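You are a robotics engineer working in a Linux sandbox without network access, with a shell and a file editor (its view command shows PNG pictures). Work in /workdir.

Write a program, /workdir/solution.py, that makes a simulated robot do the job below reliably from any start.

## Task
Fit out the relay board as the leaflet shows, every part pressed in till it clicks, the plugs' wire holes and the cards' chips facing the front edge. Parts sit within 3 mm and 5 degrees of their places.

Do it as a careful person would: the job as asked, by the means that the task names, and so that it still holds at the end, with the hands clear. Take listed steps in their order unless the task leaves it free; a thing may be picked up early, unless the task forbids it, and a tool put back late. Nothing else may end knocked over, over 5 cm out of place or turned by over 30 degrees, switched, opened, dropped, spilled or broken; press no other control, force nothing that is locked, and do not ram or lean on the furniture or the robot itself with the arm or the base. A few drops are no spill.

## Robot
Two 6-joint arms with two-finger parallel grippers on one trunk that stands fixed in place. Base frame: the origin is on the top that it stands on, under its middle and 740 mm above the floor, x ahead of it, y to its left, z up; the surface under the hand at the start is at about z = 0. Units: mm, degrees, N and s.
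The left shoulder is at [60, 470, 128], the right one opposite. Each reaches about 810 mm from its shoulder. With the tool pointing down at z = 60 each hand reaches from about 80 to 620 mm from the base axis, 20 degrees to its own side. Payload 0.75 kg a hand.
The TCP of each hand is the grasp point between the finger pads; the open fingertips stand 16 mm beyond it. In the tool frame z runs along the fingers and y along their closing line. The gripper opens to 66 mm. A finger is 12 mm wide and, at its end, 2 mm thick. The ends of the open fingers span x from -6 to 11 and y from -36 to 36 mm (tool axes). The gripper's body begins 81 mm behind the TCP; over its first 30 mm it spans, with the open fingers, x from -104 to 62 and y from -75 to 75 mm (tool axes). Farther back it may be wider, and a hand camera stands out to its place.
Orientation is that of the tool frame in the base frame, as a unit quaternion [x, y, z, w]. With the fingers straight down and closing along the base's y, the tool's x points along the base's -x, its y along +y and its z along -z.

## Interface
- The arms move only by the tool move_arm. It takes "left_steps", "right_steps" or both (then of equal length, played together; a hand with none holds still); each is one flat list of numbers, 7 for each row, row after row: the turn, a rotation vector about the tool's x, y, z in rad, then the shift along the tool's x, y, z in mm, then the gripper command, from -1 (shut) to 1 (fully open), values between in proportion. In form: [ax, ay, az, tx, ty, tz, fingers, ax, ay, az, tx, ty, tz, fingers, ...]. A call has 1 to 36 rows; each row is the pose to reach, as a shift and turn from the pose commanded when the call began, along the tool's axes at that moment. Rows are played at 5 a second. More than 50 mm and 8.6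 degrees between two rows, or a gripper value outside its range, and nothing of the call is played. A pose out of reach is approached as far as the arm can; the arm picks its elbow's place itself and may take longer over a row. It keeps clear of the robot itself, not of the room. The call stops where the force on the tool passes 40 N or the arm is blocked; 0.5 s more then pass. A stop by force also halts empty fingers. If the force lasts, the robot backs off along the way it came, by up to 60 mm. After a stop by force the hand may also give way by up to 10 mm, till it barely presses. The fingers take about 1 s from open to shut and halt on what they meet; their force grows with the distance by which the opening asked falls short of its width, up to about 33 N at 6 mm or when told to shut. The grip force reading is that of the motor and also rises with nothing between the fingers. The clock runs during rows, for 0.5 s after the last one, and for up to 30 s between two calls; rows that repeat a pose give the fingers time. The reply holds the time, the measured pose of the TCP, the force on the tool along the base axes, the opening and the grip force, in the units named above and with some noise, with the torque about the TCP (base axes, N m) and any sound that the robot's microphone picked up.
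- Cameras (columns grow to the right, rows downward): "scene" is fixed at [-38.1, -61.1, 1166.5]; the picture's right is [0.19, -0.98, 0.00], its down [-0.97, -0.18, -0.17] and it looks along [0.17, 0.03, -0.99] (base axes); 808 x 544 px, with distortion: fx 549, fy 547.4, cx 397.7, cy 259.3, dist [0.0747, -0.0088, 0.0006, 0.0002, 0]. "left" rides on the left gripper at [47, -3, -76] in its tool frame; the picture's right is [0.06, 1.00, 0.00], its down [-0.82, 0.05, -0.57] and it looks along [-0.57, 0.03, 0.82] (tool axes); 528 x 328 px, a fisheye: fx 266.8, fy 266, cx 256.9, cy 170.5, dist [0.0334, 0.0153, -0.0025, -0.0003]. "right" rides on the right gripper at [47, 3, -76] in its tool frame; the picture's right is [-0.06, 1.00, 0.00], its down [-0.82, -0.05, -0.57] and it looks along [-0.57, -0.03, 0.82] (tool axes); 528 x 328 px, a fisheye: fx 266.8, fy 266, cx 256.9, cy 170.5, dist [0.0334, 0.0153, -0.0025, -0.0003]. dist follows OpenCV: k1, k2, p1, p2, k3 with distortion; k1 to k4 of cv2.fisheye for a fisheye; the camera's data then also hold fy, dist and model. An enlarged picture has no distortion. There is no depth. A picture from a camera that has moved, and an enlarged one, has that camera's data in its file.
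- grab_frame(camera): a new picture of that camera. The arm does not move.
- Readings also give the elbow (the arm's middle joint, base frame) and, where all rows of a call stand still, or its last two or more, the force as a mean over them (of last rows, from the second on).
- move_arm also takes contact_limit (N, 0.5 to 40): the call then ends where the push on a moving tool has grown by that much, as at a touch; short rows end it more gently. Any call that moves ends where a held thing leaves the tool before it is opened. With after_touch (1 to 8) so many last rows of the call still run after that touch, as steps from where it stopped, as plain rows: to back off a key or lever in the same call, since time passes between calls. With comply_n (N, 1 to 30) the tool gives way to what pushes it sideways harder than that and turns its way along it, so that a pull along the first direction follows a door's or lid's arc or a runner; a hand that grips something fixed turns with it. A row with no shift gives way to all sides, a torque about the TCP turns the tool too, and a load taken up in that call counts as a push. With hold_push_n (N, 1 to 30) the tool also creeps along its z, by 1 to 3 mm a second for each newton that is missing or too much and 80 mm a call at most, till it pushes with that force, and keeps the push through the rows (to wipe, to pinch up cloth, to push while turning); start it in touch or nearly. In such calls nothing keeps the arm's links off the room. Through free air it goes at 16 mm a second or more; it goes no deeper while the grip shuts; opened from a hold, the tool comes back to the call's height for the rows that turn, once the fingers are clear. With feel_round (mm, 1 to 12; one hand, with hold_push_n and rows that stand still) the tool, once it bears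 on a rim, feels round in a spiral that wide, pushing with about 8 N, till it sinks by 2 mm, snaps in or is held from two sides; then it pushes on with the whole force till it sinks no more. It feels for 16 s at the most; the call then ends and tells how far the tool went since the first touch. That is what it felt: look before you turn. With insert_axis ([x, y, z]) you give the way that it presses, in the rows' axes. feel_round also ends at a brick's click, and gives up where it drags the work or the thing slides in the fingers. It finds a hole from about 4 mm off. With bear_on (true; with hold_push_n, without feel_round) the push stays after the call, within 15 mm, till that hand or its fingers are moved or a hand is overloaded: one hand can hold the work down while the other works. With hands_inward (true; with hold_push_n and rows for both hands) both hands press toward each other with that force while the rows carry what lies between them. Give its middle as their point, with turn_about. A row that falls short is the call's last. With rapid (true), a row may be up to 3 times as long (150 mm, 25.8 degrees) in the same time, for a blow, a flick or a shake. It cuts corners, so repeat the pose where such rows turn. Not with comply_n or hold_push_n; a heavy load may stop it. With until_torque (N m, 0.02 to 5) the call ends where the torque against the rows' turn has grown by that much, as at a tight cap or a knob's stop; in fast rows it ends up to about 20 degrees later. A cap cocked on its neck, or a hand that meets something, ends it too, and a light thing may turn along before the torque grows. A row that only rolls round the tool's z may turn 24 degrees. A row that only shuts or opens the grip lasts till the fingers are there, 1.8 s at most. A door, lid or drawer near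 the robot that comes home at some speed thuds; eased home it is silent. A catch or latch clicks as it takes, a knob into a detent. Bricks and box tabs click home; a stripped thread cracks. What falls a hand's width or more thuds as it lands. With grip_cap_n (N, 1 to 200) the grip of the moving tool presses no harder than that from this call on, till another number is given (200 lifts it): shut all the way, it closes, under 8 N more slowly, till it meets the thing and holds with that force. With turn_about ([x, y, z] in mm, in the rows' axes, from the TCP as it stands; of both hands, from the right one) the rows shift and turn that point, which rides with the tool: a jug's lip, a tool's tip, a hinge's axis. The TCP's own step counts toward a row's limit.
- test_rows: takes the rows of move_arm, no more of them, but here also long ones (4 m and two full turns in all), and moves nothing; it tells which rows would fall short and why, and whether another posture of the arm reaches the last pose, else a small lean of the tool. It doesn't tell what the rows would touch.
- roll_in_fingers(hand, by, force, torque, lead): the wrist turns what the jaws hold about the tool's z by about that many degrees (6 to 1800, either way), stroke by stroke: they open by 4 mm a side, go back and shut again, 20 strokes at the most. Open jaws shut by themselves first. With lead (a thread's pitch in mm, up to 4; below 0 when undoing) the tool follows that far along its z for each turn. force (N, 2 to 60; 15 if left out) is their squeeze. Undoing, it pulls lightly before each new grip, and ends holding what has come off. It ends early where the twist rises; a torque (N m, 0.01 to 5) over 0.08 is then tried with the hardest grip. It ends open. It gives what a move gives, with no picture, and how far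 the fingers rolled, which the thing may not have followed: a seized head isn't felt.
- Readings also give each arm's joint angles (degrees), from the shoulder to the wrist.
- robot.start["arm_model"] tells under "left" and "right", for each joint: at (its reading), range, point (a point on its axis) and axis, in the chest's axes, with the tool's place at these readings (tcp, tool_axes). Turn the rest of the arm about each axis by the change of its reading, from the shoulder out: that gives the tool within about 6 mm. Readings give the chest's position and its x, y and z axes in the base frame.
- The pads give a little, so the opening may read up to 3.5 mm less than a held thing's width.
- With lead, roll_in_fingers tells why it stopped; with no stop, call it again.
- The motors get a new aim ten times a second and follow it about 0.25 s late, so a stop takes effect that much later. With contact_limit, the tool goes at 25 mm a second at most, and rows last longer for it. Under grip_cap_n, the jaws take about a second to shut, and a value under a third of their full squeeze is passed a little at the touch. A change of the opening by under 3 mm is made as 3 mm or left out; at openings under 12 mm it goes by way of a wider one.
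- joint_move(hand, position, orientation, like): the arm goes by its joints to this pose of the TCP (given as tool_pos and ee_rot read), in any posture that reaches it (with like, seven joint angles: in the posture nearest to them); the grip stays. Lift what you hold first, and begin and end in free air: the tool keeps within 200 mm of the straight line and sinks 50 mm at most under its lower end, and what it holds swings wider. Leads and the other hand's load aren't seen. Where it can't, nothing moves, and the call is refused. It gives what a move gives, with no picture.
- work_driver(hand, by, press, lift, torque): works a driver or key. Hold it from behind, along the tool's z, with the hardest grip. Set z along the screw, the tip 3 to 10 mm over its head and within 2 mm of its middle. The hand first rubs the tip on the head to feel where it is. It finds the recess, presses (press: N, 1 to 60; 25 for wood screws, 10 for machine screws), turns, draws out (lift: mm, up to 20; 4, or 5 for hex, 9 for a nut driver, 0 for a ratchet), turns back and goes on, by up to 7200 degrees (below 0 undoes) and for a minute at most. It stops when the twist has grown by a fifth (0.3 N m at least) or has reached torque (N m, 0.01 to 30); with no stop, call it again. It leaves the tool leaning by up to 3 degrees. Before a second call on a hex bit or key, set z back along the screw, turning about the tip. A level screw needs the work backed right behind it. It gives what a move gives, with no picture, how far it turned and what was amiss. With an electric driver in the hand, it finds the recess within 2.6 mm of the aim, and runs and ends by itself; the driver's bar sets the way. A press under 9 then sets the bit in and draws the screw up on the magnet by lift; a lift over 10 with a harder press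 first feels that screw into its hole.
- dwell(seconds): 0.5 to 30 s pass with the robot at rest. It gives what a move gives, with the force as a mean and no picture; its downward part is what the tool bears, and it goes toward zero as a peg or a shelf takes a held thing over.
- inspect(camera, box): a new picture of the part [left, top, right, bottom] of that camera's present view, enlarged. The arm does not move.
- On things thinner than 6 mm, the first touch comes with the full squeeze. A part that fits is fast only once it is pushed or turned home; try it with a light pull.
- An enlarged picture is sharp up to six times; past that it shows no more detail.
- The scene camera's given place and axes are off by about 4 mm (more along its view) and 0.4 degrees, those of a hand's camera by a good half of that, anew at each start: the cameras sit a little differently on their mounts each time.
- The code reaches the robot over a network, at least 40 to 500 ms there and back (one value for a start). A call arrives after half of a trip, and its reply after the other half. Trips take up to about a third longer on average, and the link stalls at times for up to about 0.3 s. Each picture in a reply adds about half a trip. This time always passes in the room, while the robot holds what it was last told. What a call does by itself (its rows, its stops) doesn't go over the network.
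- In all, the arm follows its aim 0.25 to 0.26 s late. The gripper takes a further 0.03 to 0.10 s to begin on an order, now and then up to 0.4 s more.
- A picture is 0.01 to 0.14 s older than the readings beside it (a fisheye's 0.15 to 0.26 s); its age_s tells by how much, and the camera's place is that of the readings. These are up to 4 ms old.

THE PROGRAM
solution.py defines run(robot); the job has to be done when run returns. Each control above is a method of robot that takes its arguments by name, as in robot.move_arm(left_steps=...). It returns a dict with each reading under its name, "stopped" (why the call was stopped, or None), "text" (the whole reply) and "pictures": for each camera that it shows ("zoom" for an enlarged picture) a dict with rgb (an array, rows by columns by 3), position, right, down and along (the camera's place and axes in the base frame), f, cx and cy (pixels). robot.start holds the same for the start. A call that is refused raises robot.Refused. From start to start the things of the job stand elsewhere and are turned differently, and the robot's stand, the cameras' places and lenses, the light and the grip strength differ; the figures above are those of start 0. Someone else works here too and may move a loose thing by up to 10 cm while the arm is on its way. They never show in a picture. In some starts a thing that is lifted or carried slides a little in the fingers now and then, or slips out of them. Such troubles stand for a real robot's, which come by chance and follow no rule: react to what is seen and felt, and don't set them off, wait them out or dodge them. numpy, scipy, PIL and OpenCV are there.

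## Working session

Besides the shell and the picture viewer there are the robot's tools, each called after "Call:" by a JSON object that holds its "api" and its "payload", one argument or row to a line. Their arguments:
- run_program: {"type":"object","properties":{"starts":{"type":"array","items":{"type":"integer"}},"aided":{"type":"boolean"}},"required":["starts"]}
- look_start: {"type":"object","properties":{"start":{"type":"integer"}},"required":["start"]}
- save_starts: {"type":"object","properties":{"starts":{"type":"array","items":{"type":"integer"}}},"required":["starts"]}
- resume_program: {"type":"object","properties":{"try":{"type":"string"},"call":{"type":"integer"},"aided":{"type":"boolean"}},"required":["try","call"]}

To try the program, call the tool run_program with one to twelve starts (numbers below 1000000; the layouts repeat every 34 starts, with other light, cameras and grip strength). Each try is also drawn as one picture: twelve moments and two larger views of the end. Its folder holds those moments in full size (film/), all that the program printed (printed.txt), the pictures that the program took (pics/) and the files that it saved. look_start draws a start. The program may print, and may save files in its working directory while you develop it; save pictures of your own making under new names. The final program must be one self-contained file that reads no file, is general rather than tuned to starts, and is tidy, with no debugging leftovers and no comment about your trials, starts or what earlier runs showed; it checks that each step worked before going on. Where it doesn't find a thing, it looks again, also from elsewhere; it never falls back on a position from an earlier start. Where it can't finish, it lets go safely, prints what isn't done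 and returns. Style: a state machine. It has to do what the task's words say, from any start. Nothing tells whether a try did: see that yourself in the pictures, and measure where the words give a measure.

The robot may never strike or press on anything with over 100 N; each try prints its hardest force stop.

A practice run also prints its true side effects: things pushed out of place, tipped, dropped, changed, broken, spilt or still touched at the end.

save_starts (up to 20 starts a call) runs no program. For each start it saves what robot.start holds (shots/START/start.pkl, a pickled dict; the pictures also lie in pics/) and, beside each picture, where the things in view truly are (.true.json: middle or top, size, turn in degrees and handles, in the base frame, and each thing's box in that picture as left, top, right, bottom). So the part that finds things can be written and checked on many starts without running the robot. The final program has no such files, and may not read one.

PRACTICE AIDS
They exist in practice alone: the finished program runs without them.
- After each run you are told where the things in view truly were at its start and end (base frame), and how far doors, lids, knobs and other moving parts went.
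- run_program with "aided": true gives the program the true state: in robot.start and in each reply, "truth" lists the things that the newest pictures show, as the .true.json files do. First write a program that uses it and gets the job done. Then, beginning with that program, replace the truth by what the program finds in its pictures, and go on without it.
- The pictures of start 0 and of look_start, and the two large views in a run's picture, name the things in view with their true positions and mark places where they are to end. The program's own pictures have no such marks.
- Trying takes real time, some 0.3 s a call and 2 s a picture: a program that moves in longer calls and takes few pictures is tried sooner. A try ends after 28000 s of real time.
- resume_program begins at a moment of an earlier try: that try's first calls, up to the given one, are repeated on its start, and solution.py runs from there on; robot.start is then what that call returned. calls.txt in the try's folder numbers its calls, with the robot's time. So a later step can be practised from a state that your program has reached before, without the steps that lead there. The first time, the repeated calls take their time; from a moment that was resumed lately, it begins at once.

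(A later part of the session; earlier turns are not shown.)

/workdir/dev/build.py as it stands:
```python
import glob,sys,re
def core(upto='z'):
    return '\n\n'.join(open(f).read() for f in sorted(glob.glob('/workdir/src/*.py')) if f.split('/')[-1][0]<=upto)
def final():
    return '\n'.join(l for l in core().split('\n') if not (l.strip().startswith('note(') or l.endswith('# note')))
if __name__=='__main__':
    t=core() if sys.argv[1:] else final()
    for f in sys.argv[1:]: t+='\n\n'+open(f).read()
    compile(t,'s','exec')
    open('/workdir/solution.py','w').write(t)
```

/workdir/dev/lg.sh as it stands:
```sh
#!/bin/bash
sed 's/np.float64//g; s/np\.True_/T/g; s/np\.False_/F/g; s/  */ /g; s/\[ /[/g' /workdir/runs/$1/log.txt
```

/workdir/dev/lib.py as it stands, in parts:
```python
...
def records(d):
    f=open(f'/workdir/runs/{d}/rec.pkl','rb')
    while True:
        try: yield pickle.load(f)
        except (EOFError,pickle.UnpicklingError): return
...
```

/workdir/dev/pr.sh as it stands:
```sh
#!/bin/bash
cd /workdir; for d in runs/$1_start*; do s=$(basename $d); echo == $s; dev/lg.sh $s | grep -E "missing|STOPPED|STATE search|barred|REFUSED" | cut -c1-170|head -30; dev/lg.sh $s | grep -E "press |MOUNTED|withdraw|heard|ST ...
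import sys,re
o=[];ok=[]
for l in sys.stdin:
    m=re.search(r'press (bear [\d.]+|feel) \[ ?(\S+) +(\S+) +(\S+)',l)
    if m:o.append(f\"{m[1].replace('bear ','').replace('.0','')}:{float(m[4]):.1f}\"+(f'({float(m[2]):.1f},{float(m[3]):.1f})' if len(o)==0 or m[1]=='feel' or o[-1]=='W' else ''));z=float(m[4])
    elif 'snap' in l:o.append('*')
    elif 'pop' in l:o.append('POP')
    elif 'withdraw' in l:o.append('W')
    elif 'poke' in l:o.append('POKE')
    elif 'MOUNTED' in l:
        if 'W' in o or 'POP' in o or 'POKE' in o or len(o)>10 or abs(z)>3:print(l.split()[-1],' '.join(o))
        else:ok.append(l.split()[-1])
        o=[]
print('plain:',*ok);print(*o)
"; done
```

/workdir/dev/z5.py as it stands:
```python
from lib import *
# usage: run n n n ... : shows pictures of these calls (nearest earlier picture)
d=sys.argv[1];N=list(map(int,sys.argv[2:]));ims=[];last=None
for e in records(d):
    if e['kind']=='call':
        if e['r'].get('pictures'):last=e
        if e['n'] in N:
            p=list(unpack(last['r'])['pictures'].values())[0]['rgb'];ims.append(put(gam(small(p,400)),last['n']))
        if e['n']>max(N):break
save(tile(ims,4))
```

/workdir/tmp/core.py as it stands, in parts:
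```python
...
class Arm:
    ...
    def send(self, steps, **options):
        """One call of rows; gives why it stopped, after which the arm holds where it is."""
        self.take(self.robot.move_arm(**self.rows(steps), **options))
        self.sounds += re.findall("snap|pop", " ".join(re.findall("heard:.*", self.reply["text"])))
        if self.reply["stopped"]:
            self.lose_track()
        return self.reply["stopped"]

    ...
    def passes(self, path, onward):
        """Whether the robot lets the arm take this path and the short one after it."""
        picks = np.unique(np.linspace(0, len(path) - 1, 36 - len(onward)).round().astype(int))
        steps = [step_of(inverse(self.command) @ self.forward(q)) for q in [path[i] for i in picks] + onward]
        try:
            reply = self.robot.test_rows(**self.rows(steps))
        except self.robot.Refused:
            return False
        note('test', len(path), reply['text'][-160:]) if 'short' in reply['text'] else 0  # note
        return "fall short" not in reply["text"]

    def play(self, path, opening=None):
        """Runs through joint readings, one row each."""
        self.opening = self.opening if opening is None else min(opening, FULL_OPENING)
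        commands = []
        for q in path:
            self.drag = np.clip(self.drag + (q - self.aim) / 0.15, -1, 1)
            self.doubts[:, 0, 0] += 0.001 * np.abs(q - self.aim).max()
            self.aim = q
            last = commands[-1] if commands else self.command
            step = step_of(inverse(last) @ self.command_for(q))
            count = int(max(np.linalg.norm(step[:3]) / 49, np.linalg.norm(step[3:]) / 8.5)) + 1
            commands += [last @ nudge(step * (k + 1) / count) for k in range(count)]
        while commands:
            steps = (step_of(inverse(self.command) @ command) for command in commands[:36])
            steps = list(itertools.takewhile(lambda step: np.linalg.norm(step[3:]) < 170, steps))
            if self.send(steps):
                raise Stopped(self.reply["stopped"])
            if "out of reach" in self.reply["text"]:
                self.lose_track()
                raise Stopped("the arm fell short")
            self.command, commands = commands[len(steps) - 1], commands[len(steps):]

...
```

Call:
{"api": "run_program", "payload": {
  "starts": [136,138,139,140,141,142,143,144]
}}

```text
start 136: the program ran to its end; ended at 1513 s after 983 calls; force stops 0; side effects: none; picture: runs/018_start136/film.png
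truly, at the start (base frame, mm): blue relay middle [114.0, 207.0, 17.0], turned -119.0 degrees; orange relay middle [151.0, 316.0, 11.0], turned 10.0 degrees; orange relay middle [259.0, 277.0, 17.0], turned -115.0 degrees; blue relay middle [338.0, 493.0, 17.0], turned -83.0 degrees; pink fuse middle [231.0, 337.0, 7.0], turned 93.0 degrees; green fuse middle [341.0, 260.0, 7.0], turned -127.0 degrees; red fuse middle [66.0, 265.0, 7.0], turned -147.0 degrees; yellow fuse middle [378.0, 450.0, 7.0], turned -65.0 degrees; three-way terminal plug middle [238.0, -156.0, 9.0], turned -134.0 degrees; five-way terminal plug middle [70.0, -305.0, 13.0], turned -129.0 degrees; two-way terminal plug middle [193.0, -173.0, 13.0], turned -86.0 degrees; four-way terminal plug middle [101.0, -214.0, 9.0], turned -161.0 degrees; green control card middle [247.0, -227.0, 23.0], turned -95.0 degrees; blue network card middle [359.0, -199.0, 23.0], turned -112.0 degrees; silver converter middle [84.0, -134.0, 10.0], turned -176.0 degrees; heat sink middle [435.0, 399.0, 12.0], turned -33.0 degrees
truly, at the end (base frame, mm): blue relay middle [282.0, 166.0, 43.0], turned 90.0 degrees; orange relay middle [282.0, 56.0, 43.0], turned 90.0 degrees; orange relay middle [282.0, 111.0, 43.0], turned 90.0 degrees; blue relay middle [282.0, 1.0, 43.0], turned -90.0 degrees; pink fuse middle [232.0, 166.0, 39.0], turned 90.0 degrees; green fuse middle [232.0, 111.0, 39.0], turned 90.0 degrees; red fuse middle [232.0, 56.0, 39.0], turned 90.0 degrees; yellow fuse middle [232.0, 1.0, 39.0], turned 90.0 degrees; three-way terminal plug middle [182.0, 166.0, 38.0], turned -90.0 degrees; five-way terminal plug middle [182.0, 110.0, 39.0], turned -90.0 degrees; two-way terminal plug middle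 [182.0, 56.0, 38.0], turned -90.0 degrees; four-way terminal plug middle [182.0, 1.0, 38.0], turned -90.0 degrees; green control card middle [313.0, -58.0, 49.0], turned -90.0 degrees; blue network card middle [238.0, -58.0, 49.0], turned -90.0 degrees; silver converter middle [333.0, 25.0, 35.0], turned 90.0 degrees; heat sink middle [333.0, 102.0, 41.0], turned 90.0 degrees
All parts are in.
cpu 71 clock 1513.3 calls 983

start 138: the program ran to its end; ended at 2262 s after 1910 calls; force stops 0; side effects: none; picture: runs/018_start138/film.png
truly, at the start (base frame, mm): blue relay middle [159.0, 200.0, 17.0], turned -121.0 degrees; orange relay middle [307.0, 243.0, 17.0], turned -79.0 degrees; orange relay middle [179.0, 365.0, 17.0], turned -93.0 degrees; blue relay middle [345.0, 496.0, 11.0], turned 164.0 degrees; pink fuse middle [110.0, 143.0, 7.0], turned 39.0 degrees; green fuse middle [70.0, 59.0, 7.0], turned -86.0 degrees; red fuse middle [387.0, 251.0, 7.0], turned 109.0 degrees; yellow fuse middle [133.0, 372.0, 7.0], turned -105.0 degrees; three-way terminal plug middle [317.0, -205.0, 13.0], turned -48.0 degrees; five-way terminal plug middle [284.0, -523.0, 9.0], turned 178.0 degrees; two-way terminal plug middle [187.0, -232.0, 13.0], turned -59.0 degrees; four-way terminal plug middle [99.0, -259.0, 9.0], turned -30.0 degrees; green control card middle [264.0, -217.0, 23.0], turned -73.0 degrees; blue network card middle [321.0, -305.0, 5.0], turned 108.0 degrees; silver converter middle [131.0, -98.0, 10.0], turned -14.0 degrees; heat sink middle [441.0, -2.0, 12.0], turned 96.0 degrees
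truly, at the end (base frame, mm): blue relay middle [332.0, 116.0, 43.0], turned 90.0 degrees; orange relay middle [332.0, 61.0, 43.0], turned -90.0 degrees; orange relay middle [332.0, 6.0, 43.0], turned 90.0 degrees; blue relay middle [332.0, -49.0, 43.0], turned 90.0 degrees; pink fuse middle [282.0, 116.0, 39.0], turned 90.0 degrees; green fuse middle [282.0, 61.0, 39.0], turned 90.0 degrees; red fuse middle [282.0, 6.0, 39.0], turned 90.0 degrees; yellow fuse middle [133.0, 372.0, 7.0], turned -105.0 degrees; three-way terminal plug middle [232.0, 116.0, 38.0], turned -90.0 degrees; five-way terminal plug middle [232.0, 61.0, 38.0], turned -90.0 degrees; two-way terminal plug middle [232.0, 6.0, 38.0], turned -90.0 degrees; four-way terminal plug middle [232.0, -49.0, 38.0], turned -90.0 degrees; green control card middle [363.0, -108.0, 49.0], turned -90.0 degrees; blue network card middle [288.0, -108.0, 49.0], turned -90.0 degrees; silver converter middle [383.0, -25.0, 35.0], turned -90.0 degrees; heat sink middle [383.0, 52.0, 41.0], turned 90.0 degrees
Not fitted: F4
cpu 267 clock 2261.6 calls 1910

start 139: the program ran to its end; ended at 1641 s after 1126 calls; force stops 0; side effects: none; picture: runs/018_start139/film.png
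truly, at the start (base frame, mm): blue relay middle [374.0, 112.0, 17.0], turned -69.0 degrees; orange relay middle [365.0, 165.0, 17.0], turned -91.0 degrees; orange relay middle [249.0, 192.0, 11.0], turned 159.0 degrees; blue relay middle [347.0, 410.0, 11.0], turned -94.0 degrees; pink fuse middle [457.0, 83.0, 7.0], turned -151.0 degrees; green fuse middle [245.0, 308.0, 7.0], turned 14.0 degrees; red fuse middle [84.0, -34.0, 7.0], turned 6.0 degrees; yellow fuse middle [320.0, 190.0, 7.0], turned -36.0 degrees; three-way terminal plug middle [211.0, -393.0, 13.0], turned -108.0 degrees; five-way terminal plug middle [202.0, -573.0, 9.0], turned -45.0 degrees; two-way terminal plug middle [80.0, -226.0, 8.0], turned -159.0 degrees; four-way terminal plug middle [131.0, -333.0, 13.0], turned -73.0 degrees; green control card middle [276.0, -350.0, 23.0], turned -94.0 degrees; blue network card middle [361.0, -427.0, 5.0], turned 30.0 degrees; silver converter middle [399.0, -328.0, 10.0], turned 50.0 degrees; heat sink middle [494.0, 242.0, 12.0], turned -4.0 degrees
truly, at the end (base frame, mm): blue relay middle [332.0, 16.0, 43.0], turned -90.0 degrees; orange relay middle [332.0, -39.0, 43.0], turned -90.0 degrees; orange relay middle [332.0, -94.0, 43.0], turned 90.0 degrees; blue relay middle [332.0, -149.0, 43.0], turned 90.0 degrees; pink fuse middle [282.0, 16.0, 39.0], turned 90.0 degrees; green fuse middle [282.0, -39.0, 39.0], turned 90.0 degrees; red fuse middle [282.0, -94.0, 39.0], turned 90.0 degrees; yellow fuse middle [282.0, -149.0, 40.0], turned -90.0 degrees; three-way terminal plug middle [232.0, 16.0, 38.0], turned -90.0 degrees; five-way terminal plug middle [232.0, -39.0, 38.0], turned -90.0 degrees; two-way terminal plug middle [232.0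, -94.0, 38.0], turned -90.0 degrees; four-way terminal plug middle [232.0, -149.0, 39.0], turned -90.0 degrees; green control card middle [363.0, -208.0, 49.0], turned -90.0 degrees; blue network card middle [288.0, -208.0, 49.0], turned -90.0 degrees; silver converter middle [383.0, -125.0, 35.0], turned -90.0 degrees; heat sink middle [383.0, -48.0, 41.0], turned -90.0 degrees
All parts are in.
cpu 73 clock 1641.3 calls 1126

start 140: the program ran to its end; ended at 1682 s after 1149 calls; force stops 0; side effects: none; picture: runs/018_start140/film.png
truly, at the start (base frame, mm): blue relay middle [159.0, 122.0, 17.0], turned -90.0 degrees; orange relay middle [416.0, 305.0, 11.0], turned 137.0 degrees; orange relay middle [233.0, 357.0, 17.0], turned -76.0 degrees; blue relay middle [278.0, 417.0, 11.0], turned 34.0 degrees; pink fuse middle [85.0, 119.0, 7.0], turned -4.0 degrees; green fuse middle [484.0, 276.0, 7.0], turned 33.0 degrees; red fuse middle [33.0, 305.0, 7.0], turned -131.0 degrees; yellow fuse middle [278.0, 230.0, 7.0], turned 131.0 degrees; three-way terminal plug middle [142.0, -148.0, 9.0], turned 154.0 degrees; five-way terminal plug middle [185.0, -387.0, 9.0], turned -169.0 degrees; two-way terminal plug middle [232.0, -243.0, 8.0], turned 138.0 degrees; four-way terminal plug middle [120.0, -297.0, 13.0], turned -114.0 degrees; green control card middle [310.0, -228.0, 5.0], turned -82.0 degrees; blue network card middle [410.0, -316.0, 23.0], turned -64.0 degrees; silver converter middle [402.0, -244.0, 10.0], turned 97.0 degrees; heat sink middle [438.0, 214.0, 12.0], turned -76.0 degrees
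truly, at the end (base frame, mm): blue relay middle [332.0, 116.0, 43.0], turned -90.0 degrees; orange relay middle [332.0, 6.0, 43.0], turned 90.0 degrees; orange relay middle [332.0, 61.0, 43.0], turned -90.0 degrees; blue relay middle [332.0, -49.0, 43.0], turned -90.0 degrees; pink fuse middle [282.0, 116.0, 39.0], turned 90.0 degrees; green fuse middle [282.0, 61.0, 39.0], turned 90.0 degrees; red fuse middle [282.0, 6.0, 39.0], turned 90.0 degrees; yellow fuse middle [282.0, -49.0, 39.0], turned 90.0 degrees; three-way terminal plug middle [232.0, 116.0, 38.0], turned -90.0 degrees; five-way terminal plug middle [232.0, 61.0, 38.0], turned -90.0 degrees; two-way terminal plug middle [232.0, 6.0, 38.0], turned -90.0 degrees; four-way terminal plug middle [232.0, -49.0, 38.0], turned -90.0 degrees; green control card middle [363.0, -108.0, 49.0], turned -90.0 degrees; blue network card middle [288.0, -108.0, 49.0], turned -90.0 degrees; silver converter middle [383.0, -25.0, 35.0], turned 90.0 degrees; heat sink middle [383.0, 112.0, 41.0], turned 90.0 degrees
All parts are in.
cpu 84 clock 1682.2 calls 1149

start 141: the program ran to its end; ended at 1532 s after 986 calls; force stops 0; side effects: none; picture: runs/018_start141/film.png
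truly, at the start (base frame, mm): blue relay middle [304.0, 130.0, 17.0], turned -74.0 degrees; orange relay middle [223.0, 177.0, 17.0], turned -114.0 degrees; orange relay middle [388.0, 262.0, 11.0], turned 106.0 degrees; blue relay middle [254.0, 298.0, 11.0], turned -44.0 degrees; pink fuse middle [431.0, 165.0, 7.0], turned -39.0 degrees; green fuse middle [68.0, 74.0, 7.0], turned 95.0 degrees; red fuse middle [34.0, 298.0, 7.0], turned -78.0 degrees; yellow fuse middle [452.0, -93.0, 7.0], turned 30.0 degrees; three-way terminal plug middle [128.0, -270.0, 13.0], turned -60.0 degrees; five-way terminal plug middle [285.0, -523.0, 13.0], turned -73.0 degrees; two-way terminal plug middle [159.0, -218.0, 13.0], turned -80.0 degrees; four-way terminal plug middle [250.0, -409.0, 9.0], turned 97.0 degrees; green control card middle [267.0, -328.0, 23.0], turned -80.0 degrees; blue network card middle [170.0, -330.0, 23.0], turned -111.0 degrees; silver converter middle [101.0, -141.0, 10.0], turned -103.0 degrees; heat sink middle [161.0, 258.0, 12.0], turned -179.0 degrees
truly, at the end (base frame, mm): blue relay middle [332.0, 16.0, 43.0], turned 90.0 degrees; orange relay middle [332.0, -39.0, 43.0], turned 90.0 degrees; orange relay middle [332.0, -94.0, 43.0], turned 90.0 degrees; blue relay middle [332.0, -149.0, 43.0], turned 90.0 degrees; pink fuse middle [282.0, 16.0, 39.0], turned 90.0 degrees; green fuse middle [282.0, -39.0, 39.0], turned 90.0 degrees; red fuse middle [282.0, -94.0, 39.0], turned -90.0 degrees; yellow fuse middle [282.0, -149.0, 39.0], turned 90.0 degrees; three-way terminal plug middle [232.0, 16.0, 38.0], turned -90.0 degrees; five-way terminal plug middle [232.0, -39.0, 38.0], turned -90.0 degrees; two-way terminal plug middle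 [232.0, -94.0, 38.0], turned -90.0 degrees; four-way terminal plug middle [232.0, -149.0, 38.0], turned -90.0 degrees; green control card middle [363.0, -208.0, 49.0], turned -90.0 degrees; blue network card middle [288.0, -208.0, 49.0], turned -90.0 degrees; silver converter middle [383.0, -125.0, 35.0], turned 90.0 degrees; heat sink middle [383.0, -48.0, 41.0], turned -90.0 degrees
All parts are in.
cpu 64 clock 1531.8 calls 986

start 142: the program ran to its end; ended at 1909 s after 1048 calls; force stops 0; side effects: none; picture: runs/018_start142/film.png
truly, at the start (base frame, mm): blue relay middle [145.0, 178.0, 17.0], turned -69.0 degrees; orange relay middle [197.0, 279.0, 11.0], turned -127.0 degrees; orange relay middle [303.0, 335.0, 11.0], turned -75.0 degrees; blue relay middle [380.0, 497.0, 11.0], turned 27.0 degrees; pink fuse middle [506.0, 273.0, 7.0], turned 165.0 degrees; green fuse middle [451.0, 186.0, 7.0], turned -133.0 degrees; red fuse middle [275.0, 210.0, 7.0], turned -147.0 degrees; yellow fuse middle [388.0, 362.0, 7.0], turned -52.0 degrees; three-way terminal plug middle [178.0, -279.0, 13.0], turned -52.0 degrees; five-way terminal plug middle [87.0, -275.0, 13.0], turned -122.0 degrees; two-way terminal plug middle [92.0, -97.0, 13.0], turned -92.0 degrees; four-way terminal plug middle [285.0, -346.0, 9.0], turned -116.0 degrees; green control card middle [339.0, -267.0, 5.0], turned -99.0 degrees; blue network card middle [159.0, -188.0, 23.0], turned -64.0 degrees; silver converter middle [252.0, -505.0, 10.0], turned 104.0 degrees; heat sink middle [381.0, 413.0, 12.0], turned -3.0 degrees
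truly, at the end (base frame, mm): blue relay middle [332.0, 116.0, 43.0], turned 90.0 degrees; orange relay middle [332.0, 61.0, 43.0], turned 90.0 degrees; orange relay middle [332.0, 6.0, 43.0], turned 90.0 degrees; blue relay middle [332.0, -49.0, 43.0], turned -90.0 degrees; pink fuse middle [282.0, 116.0, 39.0], turned 89.0 degrees; green fuse middle [282.0, 61.0, 39.0], turned 90.0 degrees; red fuse middle [282.0, 6.0, 39.0], turned 90.0 degrees; yellow fuse middle [282.0, -49.0, 39.0], turned 90.0 degrees; three-way terminal plug middle [232.0, 116.0, 38.0], turned -89.0 degrees; five-way terminal plug middle [232.0, 61.0, 38.0], turned -90.0 degrees; two-way terminal plug middle [232.0, 6.0, 38.0], turned -90.0 degrees; four-way terminal plug middle [232.0, -49.0, 38.0], turned -90.0 degrees; green control card middle [363.0, -108.0, 49.0], turned -90.0 degrees; blue network card middle [288.0, -108.0, 49.0], turned -90.0 degrees; silver converter middle [383.0, -25.0, 35.0], turned 90.0 degrees; heat sink middle [383.0, 52.0, 41.0], turned 90.0 degrees
All parts are in.
cpu 69 clock 1909.2 calls 1048

start 143: the program ran to its end; ended at 1651 s after 1062 calls; force stops 0; side effects: none; picture: runs/018_start143/film.png
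truly, at the start (base frame, mm): blue relay middle [161.0, 108.0, 17.0], turned -54.0 degrees; orange relay middle [183.0, 172.0, 17.0], turned -121.0 degrees; orange relay middle [227.0, 240.0, 17.0], turned -97.0 degrees; blue relay middle [332.0, 283.0, 17.0], turned -91.0 degrees; pink fuse middle [338.0, 146.0, 7.0], turned -42.0 degrees; green fuse middle [390.0, 181.0, 7.0], turned 85.0 degrees; red fuse middle [114.0, 3.0, 7.0], turned 157.0 degrees; yellow fuse middle [406.0, 105.0, 7.0], turned -54.0 degrees; three-way terminal plug middle [66.0, -321.0, 13.0], turned -78.0 degrees; five-way terminal plug middle [289.0, -530.0, 9.0], turned -63.0 degrees; two-way terminal plug middle [50.0, -207.0, 13.0], turned -97.0 degrees; four-way terminal plug middle [239.0, -324.0, 13.0], turned -88.0 degrees; green control card middle [228.0, -398.0, 5.0], turned -3.0 degrees; blue network card middle [115.0, -330.0, 23.0], turned -57.0 degrees; silver converter middle [299.0, -327.0, 10.0], turned 7.0 degrees; heat sink middle [170.0, 229.0, 12.0], turned -8.0 degrees
truly, at the end (base frame, mm): blue relay middle [282.0, 16.0, 43.0], turned -90.0 degrees; orange relay middle [282.0, -39.0, 43.0], turned 90.0 degrees; orange relay middle [282.0, -94.0, 43.0], turned -90.0 degrees; blue relay middle [282.0, -149.0, 43.0], turned 90.0 degrees; pink fuse middle [232.0, 16.0, 39.0], turned 90.0 degrees; green fuse middle [232.0, -39.0, 39.0], turned 89.0 degrees; red fuse middle [232.0, -94.0, 39.0], turned 90.0 degrees; yellow fuse middle [232.0, -149.0, 40.0], turned -90.0 degrees; three-way terminal plug middle [182.0, 16.0, 38.0], turned -90.0 degrees; five-way terminal plug middle [182.0, -39.0, 38.0], turned -90.0 degrees; two-way terminal plug middle [182.0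, -93.0, 38.0], turned -90.0 degrees; four-way terminal plug middle [182.0, -149.0, 38.0], turned -90.0 degrees; green control card middle [313.0, -208.0, 49.0], turned -90.0 degrees; blue network card middle [238.0, -208.0, 49.0], turned -90.0 degrees; silver converter middle [333.0, -125.0, 35.0], turned -90.0 degrees; heat sink middle [333.0, -48.0, 41.0], turned -90.0 degrees
All parts are in.
cpu 70 clock 1650.9 calls 1062

start 144: the program ran to its end; ended at 1386 s after 985 calls; force stops 0; side effects: none; picture: runs/018_start144/film.png
truly, at the start (base frame, mm): blue relay middle [250.0, 258.0, 17.0], turned -95.0 degrees; orange relay middle [202.0, 277.0, 17.0], turned -124.0 degrees; orange relay middle [245.0, 399.0, 17.0], turned -78.0 degrees; blue relay middle [404.0, 338.0, 17.0], turned -49.0 degrees; pink fuse middle [317.0, 324.0, 7.0], turned -141.0 degrees; green fuse middle [408.0, 282.0, 7.0], turned -88.0 degrees; red fuse middle [192.0, 361.0, 7.0], turned -157.0 degrees; yellow fuse middle [127.0, 203.0, 7.0], turned 68.0 degrees; three-way terminal plug middle [127.0, -201.0, 13.0], turned -99.0 degrees; five-way terminal plug middle [268.0, -425.0, 9.0], turned -110.0 degrees; two-way terminal plug middle [251.0, -176.0, 13.0], turned -82.0 degrees; four-way terminal plug middle [157.0, -300.0, 13.0], turned -138.0 degrees; green control card middle [370.0, -193.0, 23.0], turned -110.0 degrees; blue network card middle [285.0, -261.0, 5.0], turned 50.0 degrees; silver converter middle [155.0, -122.0, 10.0], turned 53.0 degrees; heat sink middle [357.0, 500.0, 12.0], turned -40.0 degrees
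truly, at the end (base frame, mm): blue relay middle [332.0, 166.0, 43.0], turned -90.0 degrees; orange relay middle [332.0, 111.0, 43.0], turned 90.0 degrees; orange relay middle [332.0, 56.0, 43.0], turned -90.0 degrees; blue relay middle [332.0, 1.0, 43.0], turned -90.0 degrees; pink fuse middle [282.0, 166.0, 39.0], turned 90.0 degrees; green fuse middle [282.0, 111.0, 39.0], turned 90.0 degrees; red fuse middle [282.0, 56.0, 39.0], turned 90.0 degrees; yellow fuse middle [282.0, 1.0, 39.0], turned 90.0 degrees; three-way terminal plug middle [232.0, 166.0, 38.0], turned -90.0 degrees; five-way terminal plug middle [232.0, 111.0, 38.0], turned -90.0 degrees; two-way terminal plug middle [232.0, 56.0, 38.0], turned -90.0 degrees; four-way terminal plug middle [232.0, 1.0, 38.0], turned -90.0 degrees; green control card middle [363.0, -58.0, 49.0], turned -90.0 degrees; blue network card middle [288.0, -58.0, 49.0], turned -90.0 degrees; silver converter middle [383.0, 25.0, 35.0], turned 90.0 degrees; heat sink middle [383.0, 102.0, 41.0], turned -90.0 degrees
All parts are in.
cpu 64 clock 1386.4 calls 985
```

```bash
cd /workdir; dev/pr.sh 018 | cut -c1-220; grep -h -E "grazed|twin" runs/018*/log.txt | awk '{print $3,$4}' | sort -k2 -n | head -12 | tr '\n' ';'
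```

```text
== 018_start136
[222 307] missing []
plain: Q1 Q2 DC-DC K2 K3 K1 K4 CONTROL NETWORK F1 F2 F3 F4 X1 X2 X3 X4

== 018_start138
[304 430] missing []
[528 782] STOPPED <run_path>.Stopped: the arm fell short
[530 786] STATE search
[543 794] barred left [-42.13 -22.79 153.98 3.6 50.07 50.73] [184.35 362.46 17.05] [331.37 0.03 25.5 ]
[900 1350] barred left [-34.53 2.31 143.88 -8.13 69.99 -12.13] [137.39 368.78 6.55] [200. 260. 0.]
[906 1350] barred left [-41.25 -14.95 153.7 -4.59 57.29 -21.06] [137.39 368.78 6.55] [186.75 258.8 6.55]
[912 1350] barred left [-37.93 -8. 149.71 -6.49 62.32 -16.56] [137.39 368.78 6.55] [188.33 253.62 6.55]
[918 1350] barred left [-35.77 -1.96 146.28 -7.57 66.79 -13.72] [137.39 368.78 6.55] [188.05 254.17 6.55]
[924 1350] barred left [-74.33 -9.84 151.78 17.93 61.02 20.88] [137.39 368.78 6.55] [171.21 250.02 6.55]
[930 1350] barred left [-45.83 -21.85 157.7 -1.47 52.46 -27.67] [137.39 368.78 6.55] [167.21 256.36 6.55]
[936 1350] barred left [-77.49 -3.79 148.72 19.47 65.24 16.67] [137.39 368.78 6.55] [235.72 287.41 6.55]
[942 1350] barred left [-73.47 -11.26 152.48 18.2 61.58 -158.3 ] [137.39 368.78 6.55] [207.63 284.89 6.55]
[948 1350] barred left [-79.29 0.53 146.54 20.25 68.26 14.29] [137.39 368.78 6.55] [251.39 309.87 6.55]
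[954 1350] barred left [-77.63 -3.49 148.55 20.07 67.03 -163.74] [137.39 368.78 6.55] [212.2 254.71 6.55]
[960 1350] barred left [-38.53 -9.44 150.51 -6.69 62.88 162.9 ] [137.39 368.78 6.55] [148.25 233.77 6.55]
[966 1350] barred left [-69.53 -16.63 155.24 15.18 56.3 27.51] [137.39 368.78 6.55] [266.7 339.98 6.55]
[972 1350] barred left [-40.5 3.32 142.42 -4.34 71.01 -8.65] [137.39 368.78 6.55] [260. 280. 0.]
[978 1350] barred left [-28.57 0.9 145.86 -11.93 68.65 -15.48] [137.39 368.78 6.55] [260. 280. 0.]
[984 1350] barred left [-46.47 3.96 141.51 -0.56 71.66 -5.08] [137.39 368.78 6.55] [220. 280. 0.]
[990 1350] barred left [-51.94 4.2 141.17 2.9 71.9 -1.76] [137.39 368.78 6.55] [240. 280. 0.]
[996 1350] barred left [-22.61 -0.9 148.33 -15.75 67.04 -18.67] [137.39 368.78 6.55] [240. 300. 0.]
[1002 1350] barred left [-15.77 -0.24 149.89 -19.79 67.05 -19.59] [137.39 368.78 6.55] [240. 300. 0.]
[1008 1350] barred left [-44.98 -14.02 152.85 -1.96 57.87 -14.56] [137.39 368.78 6.55] [167.43 235.65 6.55]
[1014 1350] barred left [-42.77 -6.98 148.58 -3.24 63.09 -11.57] [137.39 368.78 6.55] [167.3 236.04 6.55]
[1020 1350] barred left [-33.19 -9.43 151.25 -9.74 61.3 -21.58] [137.39 368.78 6.55] [267.51 335.42 6.55]
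[1026 1350] barred left [-33.99 -10.85 151.98 -9.99 61.86 157.67] [137.39 368.78 6.55] [227.67 295.02 6.55]
[1032 1350] barred left [-41.32 -0.93 144.94 -3.96 67.71 -9.7 ] [137.39 368.78 6.55] [166.71 259.63 6.55]
[1038 1350] barred left [-30.25 -3.4 148.09 -11.19 65.58 -17.67] [137.39 368.78 6.55] [272.44 349.06 6.55]
[1044 1350] barred left [-30.11 -3.09 147.92 -11.76 67.38 162.71] [137.39 368.78 6.55] [87.04 217.01 6.55]
[1074 1442] barred left [-41.23 -15.06 153.79 -4.54 57.31 -20.95] [137.09 369.28 6.55] [286.77 298.68 6.55]
X4 5:5.7(-0.0,0.7) W 5:4.6(-0.1,0.5) 7:3.2 7:3.2 * 11:-0.1 16:-0.4 5:0.1
plain: Q1 Q2 DC-DC K2 K3 K1 K4 CONTROL NETWORK F1 F2 F3 X1 X2 X3

== 018_start139
[251 343] missing []
[330 455] barred left [-48.08 -3.37 149.48 -25.17 65.15 -22.3 ] [77.2 335.67 12. ] [100. 200. 0.]
[915 1360] STOPPED <run_path>.Stopped: the arm fell short
[917 1364] STATE search
[930 1373] barred right [-82.74 5.77 148.39 38.44 68.77 -158.96] [202.08 -570.81 8.85] [320. -480. 0.]
[936 1373] barred right [-35.1 -19.19 153.19 -2.64 45.76 -80.56] [202.08 -570.81 8.85] [302.64 -447.78 8.85]
[942 1373] barred right [-37.06 -19.38 153.33 -2.63 45.79 97.47] [202.08 -570.81 8.85] [327.57 -450.06 8.85]
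[1065 1555] barred right [62.31 -23.96 155.23 -2.13 48.94 45.39] [132.31 -331.71 12.5 ] [232.87 -147.51 25.5 ]
[1072 1569] STOPPED <run_path>.Stopped: the arm fell short
[1074 1572] STATE search
[1088 1583] barred right [56.79 -19.84 152.38 4.18 53.98 -144.07] [132.59 -331.86 12.5 ] [232.87 -147.51 25.5 ]
[1094 1583] barred right [63.72 -23.94 155.22 -2.12 48.93 -43.13] [132.59 -331.86 12.5 ] [232.87 -147.51 25.5 ]
plain: Q1 Q2 DC-DC K2 K3 K1 K4 CONTROL NETWORK F1 F2 F3 F4 X1 X2 X3 X4

== 018_start140
[269 352] missing []
[1002 1460] barred right [65.44 0.88 144.67 -23.41 66.8 -20.98] [183.15 -386.94 8.85] [300. -400. 0.]
[1008 1460] barred right [34.1 -23.67 157.11 -1.65 46.44 23.14] [183.15 -386.94 8.85] [288.72 -374.61 8.85]
Q2 5:18.3(-0.2,0.5) 7:12.7 7:7.6 7:2.4 7:0.3 7:0.3 11:0.2 15:0.0 * 19:-0.9 16:-0.8 5:-0.6
X1 5:5.7(0.1,-0.3) W 5:5.6(-0.1,-0.4) * feel:-0.3(-0.0,0.7) 16:-0.6 5:-0.3
plain: Q1 DC-DC K2 K3 K1 K4 CONTROL NETWORK F1 F2 F3 F4 X2 X3 X4

== 018_start141
[250 335] missing []
DC-DC 5:5.3(1.1,-0.2) W 5:7.7(-0.7,2.8) feel:2.5(0.2,-1.4) 7:2.1 11:1.9 * 15:0.9 16:0.9 5:1.3
plain: Q1 Q2 K2 K3 K1 K4 CONTROL NETWORK F1 F2 F3 F4 X1 X2 X3 X4

== 018_start142
[243 402] missing []
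[490 854] STOPPED <run_path>.Stopped: the fingers did not meet the part
[493 860] STATE search
plain: Q1 Q2 DC-DC K2 K3 K1 K4 CONTROL NETWORK F1 F2 F3 F4 X1 X2 X3 X4

== 018_start143
[297 431] missing []
[573 876] barred right [-19.55 -5.96 157.25 46.39 53.16 42.87] [227.47 -397.35 4.66] [300. -400. 0.]
[579 876] barred right [-30.45 7.51 155.28 51.36 63.58 -154.9 ] [227.47 -397.35 4.66] [360. -360. 0.]
[585 876] barred right [-27.89 3.51 156.02 50.77 61.14 -150.8 ] [227.47 -397.35 4.66] [320. -400. 0.]
[656 986] barred right [69.1 -27.61 154.46 -0.87 52.55 42.87] [115. -327.34 23. ] [240.3 -206.65 25.5 ]
DC-DC 5:4.0(0.7,-1.5) W 5:2.0(0.4,-1.9) 7:2.0 11:1.9 15:1.8 * 19:0.7 16:0.8 5:0.9
plain: Q1 Q2 K2 K3 K1 K4 CONTROL NETWORK F1 F2 F3 F4 X1 X2 X3 X4

== 018_start144
[250 299] missing []
[464 610] STATE search
[600 796] barred left [-12.79 -6.39 157.29 -100.82 21.52 -48.01] [314.07 324.48 6.55] [320. 340. 0.]
plain: Q1 Q2 DC-DC K2 K3 K1 K4 CONTROL NETWORK F1 F2 F3 F4 X1 X2 X3 X4

twin 0;twin 0;twin 21;twin 48;twin 49;twin 71;twin 80;twin 80;twin 81;twin 81;twin 83;twin 83;
```

```bash
cd /workdir; dev/lg.sh 018_start138 | grep -E "yellow|F4|read \[1[23]" | cut -c1-220 | head -40
```

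```text
[273 385] read [137.61 367.53 11. ] 0.64 [('yellow fuse', 615, (1.0), (1.0)), ('yellow fuse', 607, (0.89), (1.0))]
[280 396] read [138.58 369.75 6.55] 0.65 [('yellow fuse', 494, (0.82), (0.91)), ('yellow fuse', 494, (0.82), (0.91))]
[286 400] read [136.97 369.47 6.55] 0.97 [('yellow fuse', 578, (0.9), (0.95)), ('yellow fuse', 578, (0.9), (0.95))]
[291 409] read [137.39 368.78 6.55] 0.80 [('yellow fuse', 630, (0.97), (0.99)), ('yellow fuse', 629, (0.97), (0.99))]
[296 419] read [137.39 368.78 6.55] 0.92 [('yellow fuse', 514, (0.91), (0.94)), ('yellow fuse', 514, (0.91), (0.94))]
[300 425] read [137.39 368.78 6.55] 0.56 [('yellow fuse', 546, (1.0), (1.0)), ('yellow fuse', 546, (1.0), (1.0))]
[300 425] found yellow fuse [137.39 368.78 6.55] [0.96 -0.27 0. ] 74.37647956941426
[1048 1416] read [137.39 368.78 6.55] 0.66 [('yellow fuse', 647, (1.0), (1.0)), ('yellow fuse', 638, (0.92), (1.0))]
[1055 1427] read [138.86 369.62 6.55] 0.93 [('yellow fuse', 582, (0.94), (0.99)), ('yellow fuse', 570, (0.82), (0.99))]
[1061 1432] read [137.09 369.28 6.55] 0.71 [('yellow fuse', 663, (0.94), (1.0)), ('yellow fuse', 663, (0.92), (1.0))]
[1065 1435] read [137.09 369.28 6.55] 0.77 [('yellow fuse', 604, (0.95), (1.0)), ('yellow fuse', 604, (0.95), (1.0))]
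[1068 1442] read [137.09 369.28 6.55] 0.57 [('yellow fuse', 547, (1.0), (1.0)), ('yellow fuse', 547, (1.0), (1.0))]
[1068 1442] found yellow fuse [137.09 369.28 6.55] [-0.96 0.27 0. ] -105.74649538460302
[1226 1530] read [137.09 369.28 6.55] 0.62 [('yellow fuse', 648, (1.0), (1.0)), ('yellow fuse', 642, (0.92), (1.0))]
[1233 1541] read [138.78 369.65 6.55] 0.96 [('yellow fuse', 584, (0.98), (0.99)), ('yellow fuse', 580, (0.92), (0.99))]
[1239 1546] read [137.23 369.33 6.55] 0.79 [('yellow fuse', 662, (0.92), (1.0)), ('yellow fuse', 661, (0.91), (1.0))]
[1244 1554] read [137.23 369.33 6.55] 1.00 [('yellow fuse', 635, (0.97), (1.0)), ('yellow fuse', 632, (0.96), (1.0))]
[1244 1554] found yellow fuse [138.68 369.34 6.55] [-0.96 0.28 0. ] -105.98819529403852
[1400 1632] read [138.68 369.34 6.55] 0.62 [('yellow fuse', 650, (1.0), (1.0)), ('yellow fuse', 643, (0.92), (1.0))]
[1490 1747] read [128.41 369.26 11. ] 0.54 [('yellow fuse', 607, (0.9), (1.0)), ('yellow fuse', 604, (0.86), (1.0))]
[1497 1758] read [138.74 369.6 6.55] 0.94 [('yellow fuse', 586, (0.98), (0.99)), ('yellow fuse', 586, (0.99), (0.99))]
[1503 1762] read [137.3 369.54 6.55] 0.71 [('yellow fuse', 662, (0.91), (1.0)), ('yellow fuse', 662, (0.91), (1.0))]
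[1508 1770] read [137.3 369.54 6.55] 0.86 [('yellow fuse', 633, (0.97), (1.0)), ('yellow fuse', 633, (0.97), (1.0))]
[1513 1780] read [137.3 369.54 6.55] 0.80 [('yellow fuse', 603, (0.95), (1.0)), ('yellow fuse', 603, (0.95), (1.0))]
[1516 1787] read [137.3 369.54 6.55] 0.57 [('yellow fuse', 547, (1.0), (1.0)), ('yellow fuse', 547, (1.0), (1.0))]
[1516 1787] found yellow fuse [137.3 369.54 6.55] [-0.96 0.27 0. ] -105.48081130662206
[1674 1862] read [137.3 369.54 6.55] 0.62 [('yellow fuse', 648, (1.0), (1.0)), ('yellow fuse', 642, (0.92), (1.0))]
[1681 1874] read [138.76 369.62 6.55] 0.86 [('yellow fuse', 577, (0.87), (0.99)), ('yellow fuse', 577, (0.83), (0.99))]
[1687 1878] read [136.97 369.46 6.55] 0.88 [('yellow fuse', 668, (0.94), (1.0)), ('yellow fuse', 666, (0.92), (1.0))]
[1692 1886] read [137.29 368.83 6.55] 0.90 [('yellow fuse', 625, (0.94), (0.99)), ('yellow fuse', 625, (0.94), (0.99))]
[1697 1896] read [138.55 369.12 6.55] 0.74 [('yellow fuse', 593, (0.94), (0.99)), ('yellow fuse', 593, (0.94), (0.99))]
[1700 1903] read [138.55 369.12 6.55] 0.54 [('yellow fuse', 549, (1.0), (1.0)), ('yellow fuse', 549, (1.0), (1.0))]
[1700 1903] found yellow fuse [138.55 369.12 6.55] [-0.96 0.27 0. ] -105.92852906170366
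[1844 2139] read [120. -220. 8.85] 1.00 [('four-way plug', 937, (0.65), (0.97)), ('four-way plug', 874, (0.48), (0.92))]
```

```bash
cd /workdir; dev/lg.sh 018_start138 | awk '/^\[89[0-9] /,/^\[92[0-9] /' | cut -c1-260 | head -40; cd dev; python - <<'E'
from lib import *
c=collections.Counter()
for d in sorted(os.listdir('/workdir/runs')):
  if d[:3] in('017','018'):
    for e in records(d):
        if e['kind']=='call' and e['name']=='test_rows' and 'short' in e['r']['text']:
            t=re.sub(r'[-\d.]+','#',e['r']['text']);t=re.sub(r'(#,? ?)+','# ',t);c[t]+=1
            if d=='018_start138' and e['n'] in (896,897,902,920):print(e['n'],e['r']['text'])
        if e['kind']=='call' and e['name']=='move_arm' and 'out of reach' in e['r']['text']:print(d,e['n'],[l for l in e['r']['text'].split('\n') if 'reach' in l])
for t,n in c.most_common(12):print(n,t[:400])
E
```

```text
[890 1345] press bear 16.0 [-0.65 -0.15 0.05 0. 0.22 -0.15] [3.3, -4.1, 26.1] 14.8
[890 1345] STATE release
[891 1346] press bear 5.0 [-0.71 -0.32 -0.07 0. 0.1 -0.26] [4.7, -8.4, 0.9] 14.8
[894 1350] STATE confirm
[894 1350] MOUNTED F3
[894 1350] STATE choose
[895 1350] test 10 uld fall short: row 12, 13, 14 (row 12: the arm would meet the robot's body; short by 22.0 mm and 0.0 degrees; no clear posture reaches the last pose from here)
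[896 1350] test 11 uld fall short: row 13, 14, 15 (row 13: the arm would meet the robot's body; short by 23.0 mm and 0.0 degrees; no clear posture reaches the last pose from here)
[897 1350] test 11 uld fall short: row 13, 14, 15 (row 13: the arm would meet the robot's body; short by 23.0 mm and 0.0 degrees; no clear posture reaches the last pose from here)
[898 1350] test 12 uld fall short: row 14, 15, 16 (row 14: the arm would meet the robot's body; short by 23.0 mm and 0.0 degrees; no clear posture reaches the last pose from here)
[899 1350] test 13 uld fall short: row 15, 16, 17 (row 15: the arm would meet the robot's body; short by 30.0 mm and 0.0 degrees; no clear posture reaches the last pose from here)
[900 1350] test 13 uld fall short: row 15, 16, 17 (row 15: the arm would meet the robot's body; short by 30.0 mm and 0.0 degrees; no clear posture reaches the last pose from here)
[900 1350] barred left [-34.53 2.31 143.88 -8.13 69.99 -12.13] [137.39 368.78 6.55] [200. 260. 0.]
[901 1350] test 10 fall short: row 11, 12, 13, 14 (row 11: the arm would meet the robot's body; short by 15.0 mm and 0.0 degrees; no clear posture reaches the last pose from here)
[902 1350] test 12 fall short: row 13, 14, 15, 16 (row 13: the arm would meet the robot's body; short by 16.0 mm and 0.0 degrees; no clear posture reaches the last pose from here)
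[903 1350] test 11 fall short: row 12, 13, 14, 15 (row 12: the arm would meet the robot's body; short by 16.0 mm and 0.0 degrees; no clear posture reaches the last pose from here)
[904 1350] test 13 fall short: row 14, 15, 16, 17 (row 14: the arm would meet the robot's body; short by 16.0 mm and 0.0 degrees; no clear posture reaches the last pose from here)
[905 1350] test 13 fall short: row 14, 15, 16, 17 (row 14: the arm would meet the robot's body; short by 15.0 mm and 0.0 degrees; no clear posture reaches the last pose from here)
[906 1350] test 14 fall short: row 15, 16, 17, 18 (row 15: the arm would meet the robot's body; short by 18.0 mm and 0.0 degrees; no clear posture reaches the last pose from here)
[906 1350] barred left [-41.25 -14.95 153.7 -4.59 57.29 -21.06] [137.39 368.78 6.55] [186.75 258.8 6.55]
[907 1350] test 10 uld fall short: row 12, 13, 14 (row 12: the arm would meet the robot's body; short by 38.0 mm and 0.0 degrees; no clear posture reaches the last pose from here)
[908 1350] test 11 uld fall short: row 13, 14, 15 (row 13: the arm would meet the robot's body; short by 38.0 mm and 0.0 degrees; no clear posture reaches the last pose from here)
[909 1350] test 11 uld fall short: row 13, 14, 15 (row 13: the arm would meet the robot's body; short by 40.0 mm and 0.0 degrees; no clear posture reaches the last pose from here)
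[910 1350] test 12 uld fall short: row 14, 15, 16 (row 14: the arm would meet the robot's body; short by 38.0 mm and 0.0 degrees; no clear posture reaches the last pose from here)
[911 1350] test 13 uld fall short: row 15, 16, 17 (row 15: the arm would meet the robot's body; short by 40.0 mm and 0.0 degrees; no clear posture reaches the last pose from here)
[912 1350] test 14 fall short: row 15, 16, 17, 18 (row 15: the arm would meet the robot's body; short by 5.0 mm and 0.0 degrees; no clear posture reaches the last pose from here)
[912 1350] barred left [-37.93 -8. 149.71 -6.49 62.32 -16.56] [137.39 368.78 6.55] [188.33 253.62 6.55]
[913 1350] test 10 uld fall short: row 12, 13, 14 (row 12: the arm would meet the robot's body; short by 31.0 mm and 0.0 degrees; no clear posture reaches the last pose from here)
[914 1350] test 11 uld fall short: row 13, 14, 15 (row 13: the arm would meet the robot's body; short by 33.0 mm and 0.0 degrees; no clear posture reaches the last pose from here)
[915 1350] test 11 uld fall short: row 13, 14, 15 (row 13: the arm would meet the robot's body; short by 33.0 mm and 0.0 degrees; no clear posture reaches the last pose from here)
[916 1350] test 12 uld fall short: row 14, 15, 16 (row 14: the arm would meet the robot's body; short by 31.0 mm and 0.0 degrees; no clear posture reaches the last pose from here)
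[917 1350] test 13 uld fall short: row 15, 16, 17 (row 15: the arm would meet the robot's body; short by 34.0 mm and 0.0 degrees; no clear posture reaches the last pose from here)
[918 1350] test 14 uld fall short: row 16, 17, 18 (row 16: the arm would meet the robot's body; short by 35.0 mm and 0.0 degrees; no clear posture reaches the last pose from here)
[918 1350] barred left [-35.77 -1.96 146.28 -7.57 66.79 -13.72] [137.39 368.78 6.55] [188.05 254.17 6.55]
[919 1350] test 16 uld fall short: row 18, 19, 20 (row 18: the arm would meet the robot's body; short by 27.0 mm and 1.0 degrees; no clear posture reaches the last pose from here)
[920 1350] test 16 uld fall short: row 18, 19, 20 (row 18: the arm would meet the robot's body; short by 27.0 mm and 1.0 degrees; no clear posture reaches the last pose from here)
018_start138 528 ["left hand out of reach, approached as far as the arm can: row 7 (row 7: the arm would meet the robot's body; short by 3.0 mm and 0.0 degrees)"]
896 left hand would fall short: row 13, 14, 15 (row 13: the arm would meet the robot's body; short by 23.0 mm and 0.0 degrees; no clear posture reaches the last pose from here)
897 left hand would fall short: row 13, 14, 15 (row 13: the arm would meet the robot's body; short by 23.0 mm and 0.0 degrees; no clear posture reaches the last pose from here)
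902 left hand would fall short: row 13, 14, 15, 16 (row 13: the arm would meet the robot's body; short by 16.0 mm and 0.0 degrees; no clear posture reaches the last pose from here)
920 left hand would fall short: row 18, 19, 20 (row 18: the arm would meet the robot's body; short by 27.0 mm and 1.0 degrees; no clear posture reaches the last pose from here)
018_start138 1407 ["left hand out of reach, approached as far as the arm can: row 16 (row 16: the arm would meet the robot's body; short by 4.0 mm and 0.0 degrees)"]
018_start139 915 ["right hand out of reach, approached as far as the arm can: row 7 (row 7: the arm would meet the robot's body; short by 5.0 mm and 0.0 degrees)"]
018_start139 1072 ["right hand out of reach, approached as far as the arm can: row 7 (row 7: the arm would meet the robot's body; short by 5.0 mm and 0.0 degrees)"]
480 left hand would fall short: row # (row # : the arm would meet the robot's body; short by # mm and # degrees; no clear posture reaches the last pose from here)
130 left hand would fall short: row # (row # : the arm would meet the robot's body; short by # mm and # degrees; no clear posture reaches the last pose from here; it does with the tool turned by [# ] degrees about the base axes)
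102 left hand would fall short: row # (row # : the arm would meet the robot's body; short by # mm and # degrees; another posture of the arm reaches the last pose)
62 right hand would fall short: row # (row # : the arm would meet the robot's body; short by # mm and # degrees; another posture of the arm reaches the last pose)
12 right hand would fall short: row # (row # : the arm would meet the robot's body; short by # mm and # degrees; no clear posture reaches the last pose from here; it does with the tool turned by [# ] degrees about the base axes)
```

```bash
cd /workdir/dev; python z5.py 018_start138 273 280 286 291 296 300
```

```text
(no output)
```

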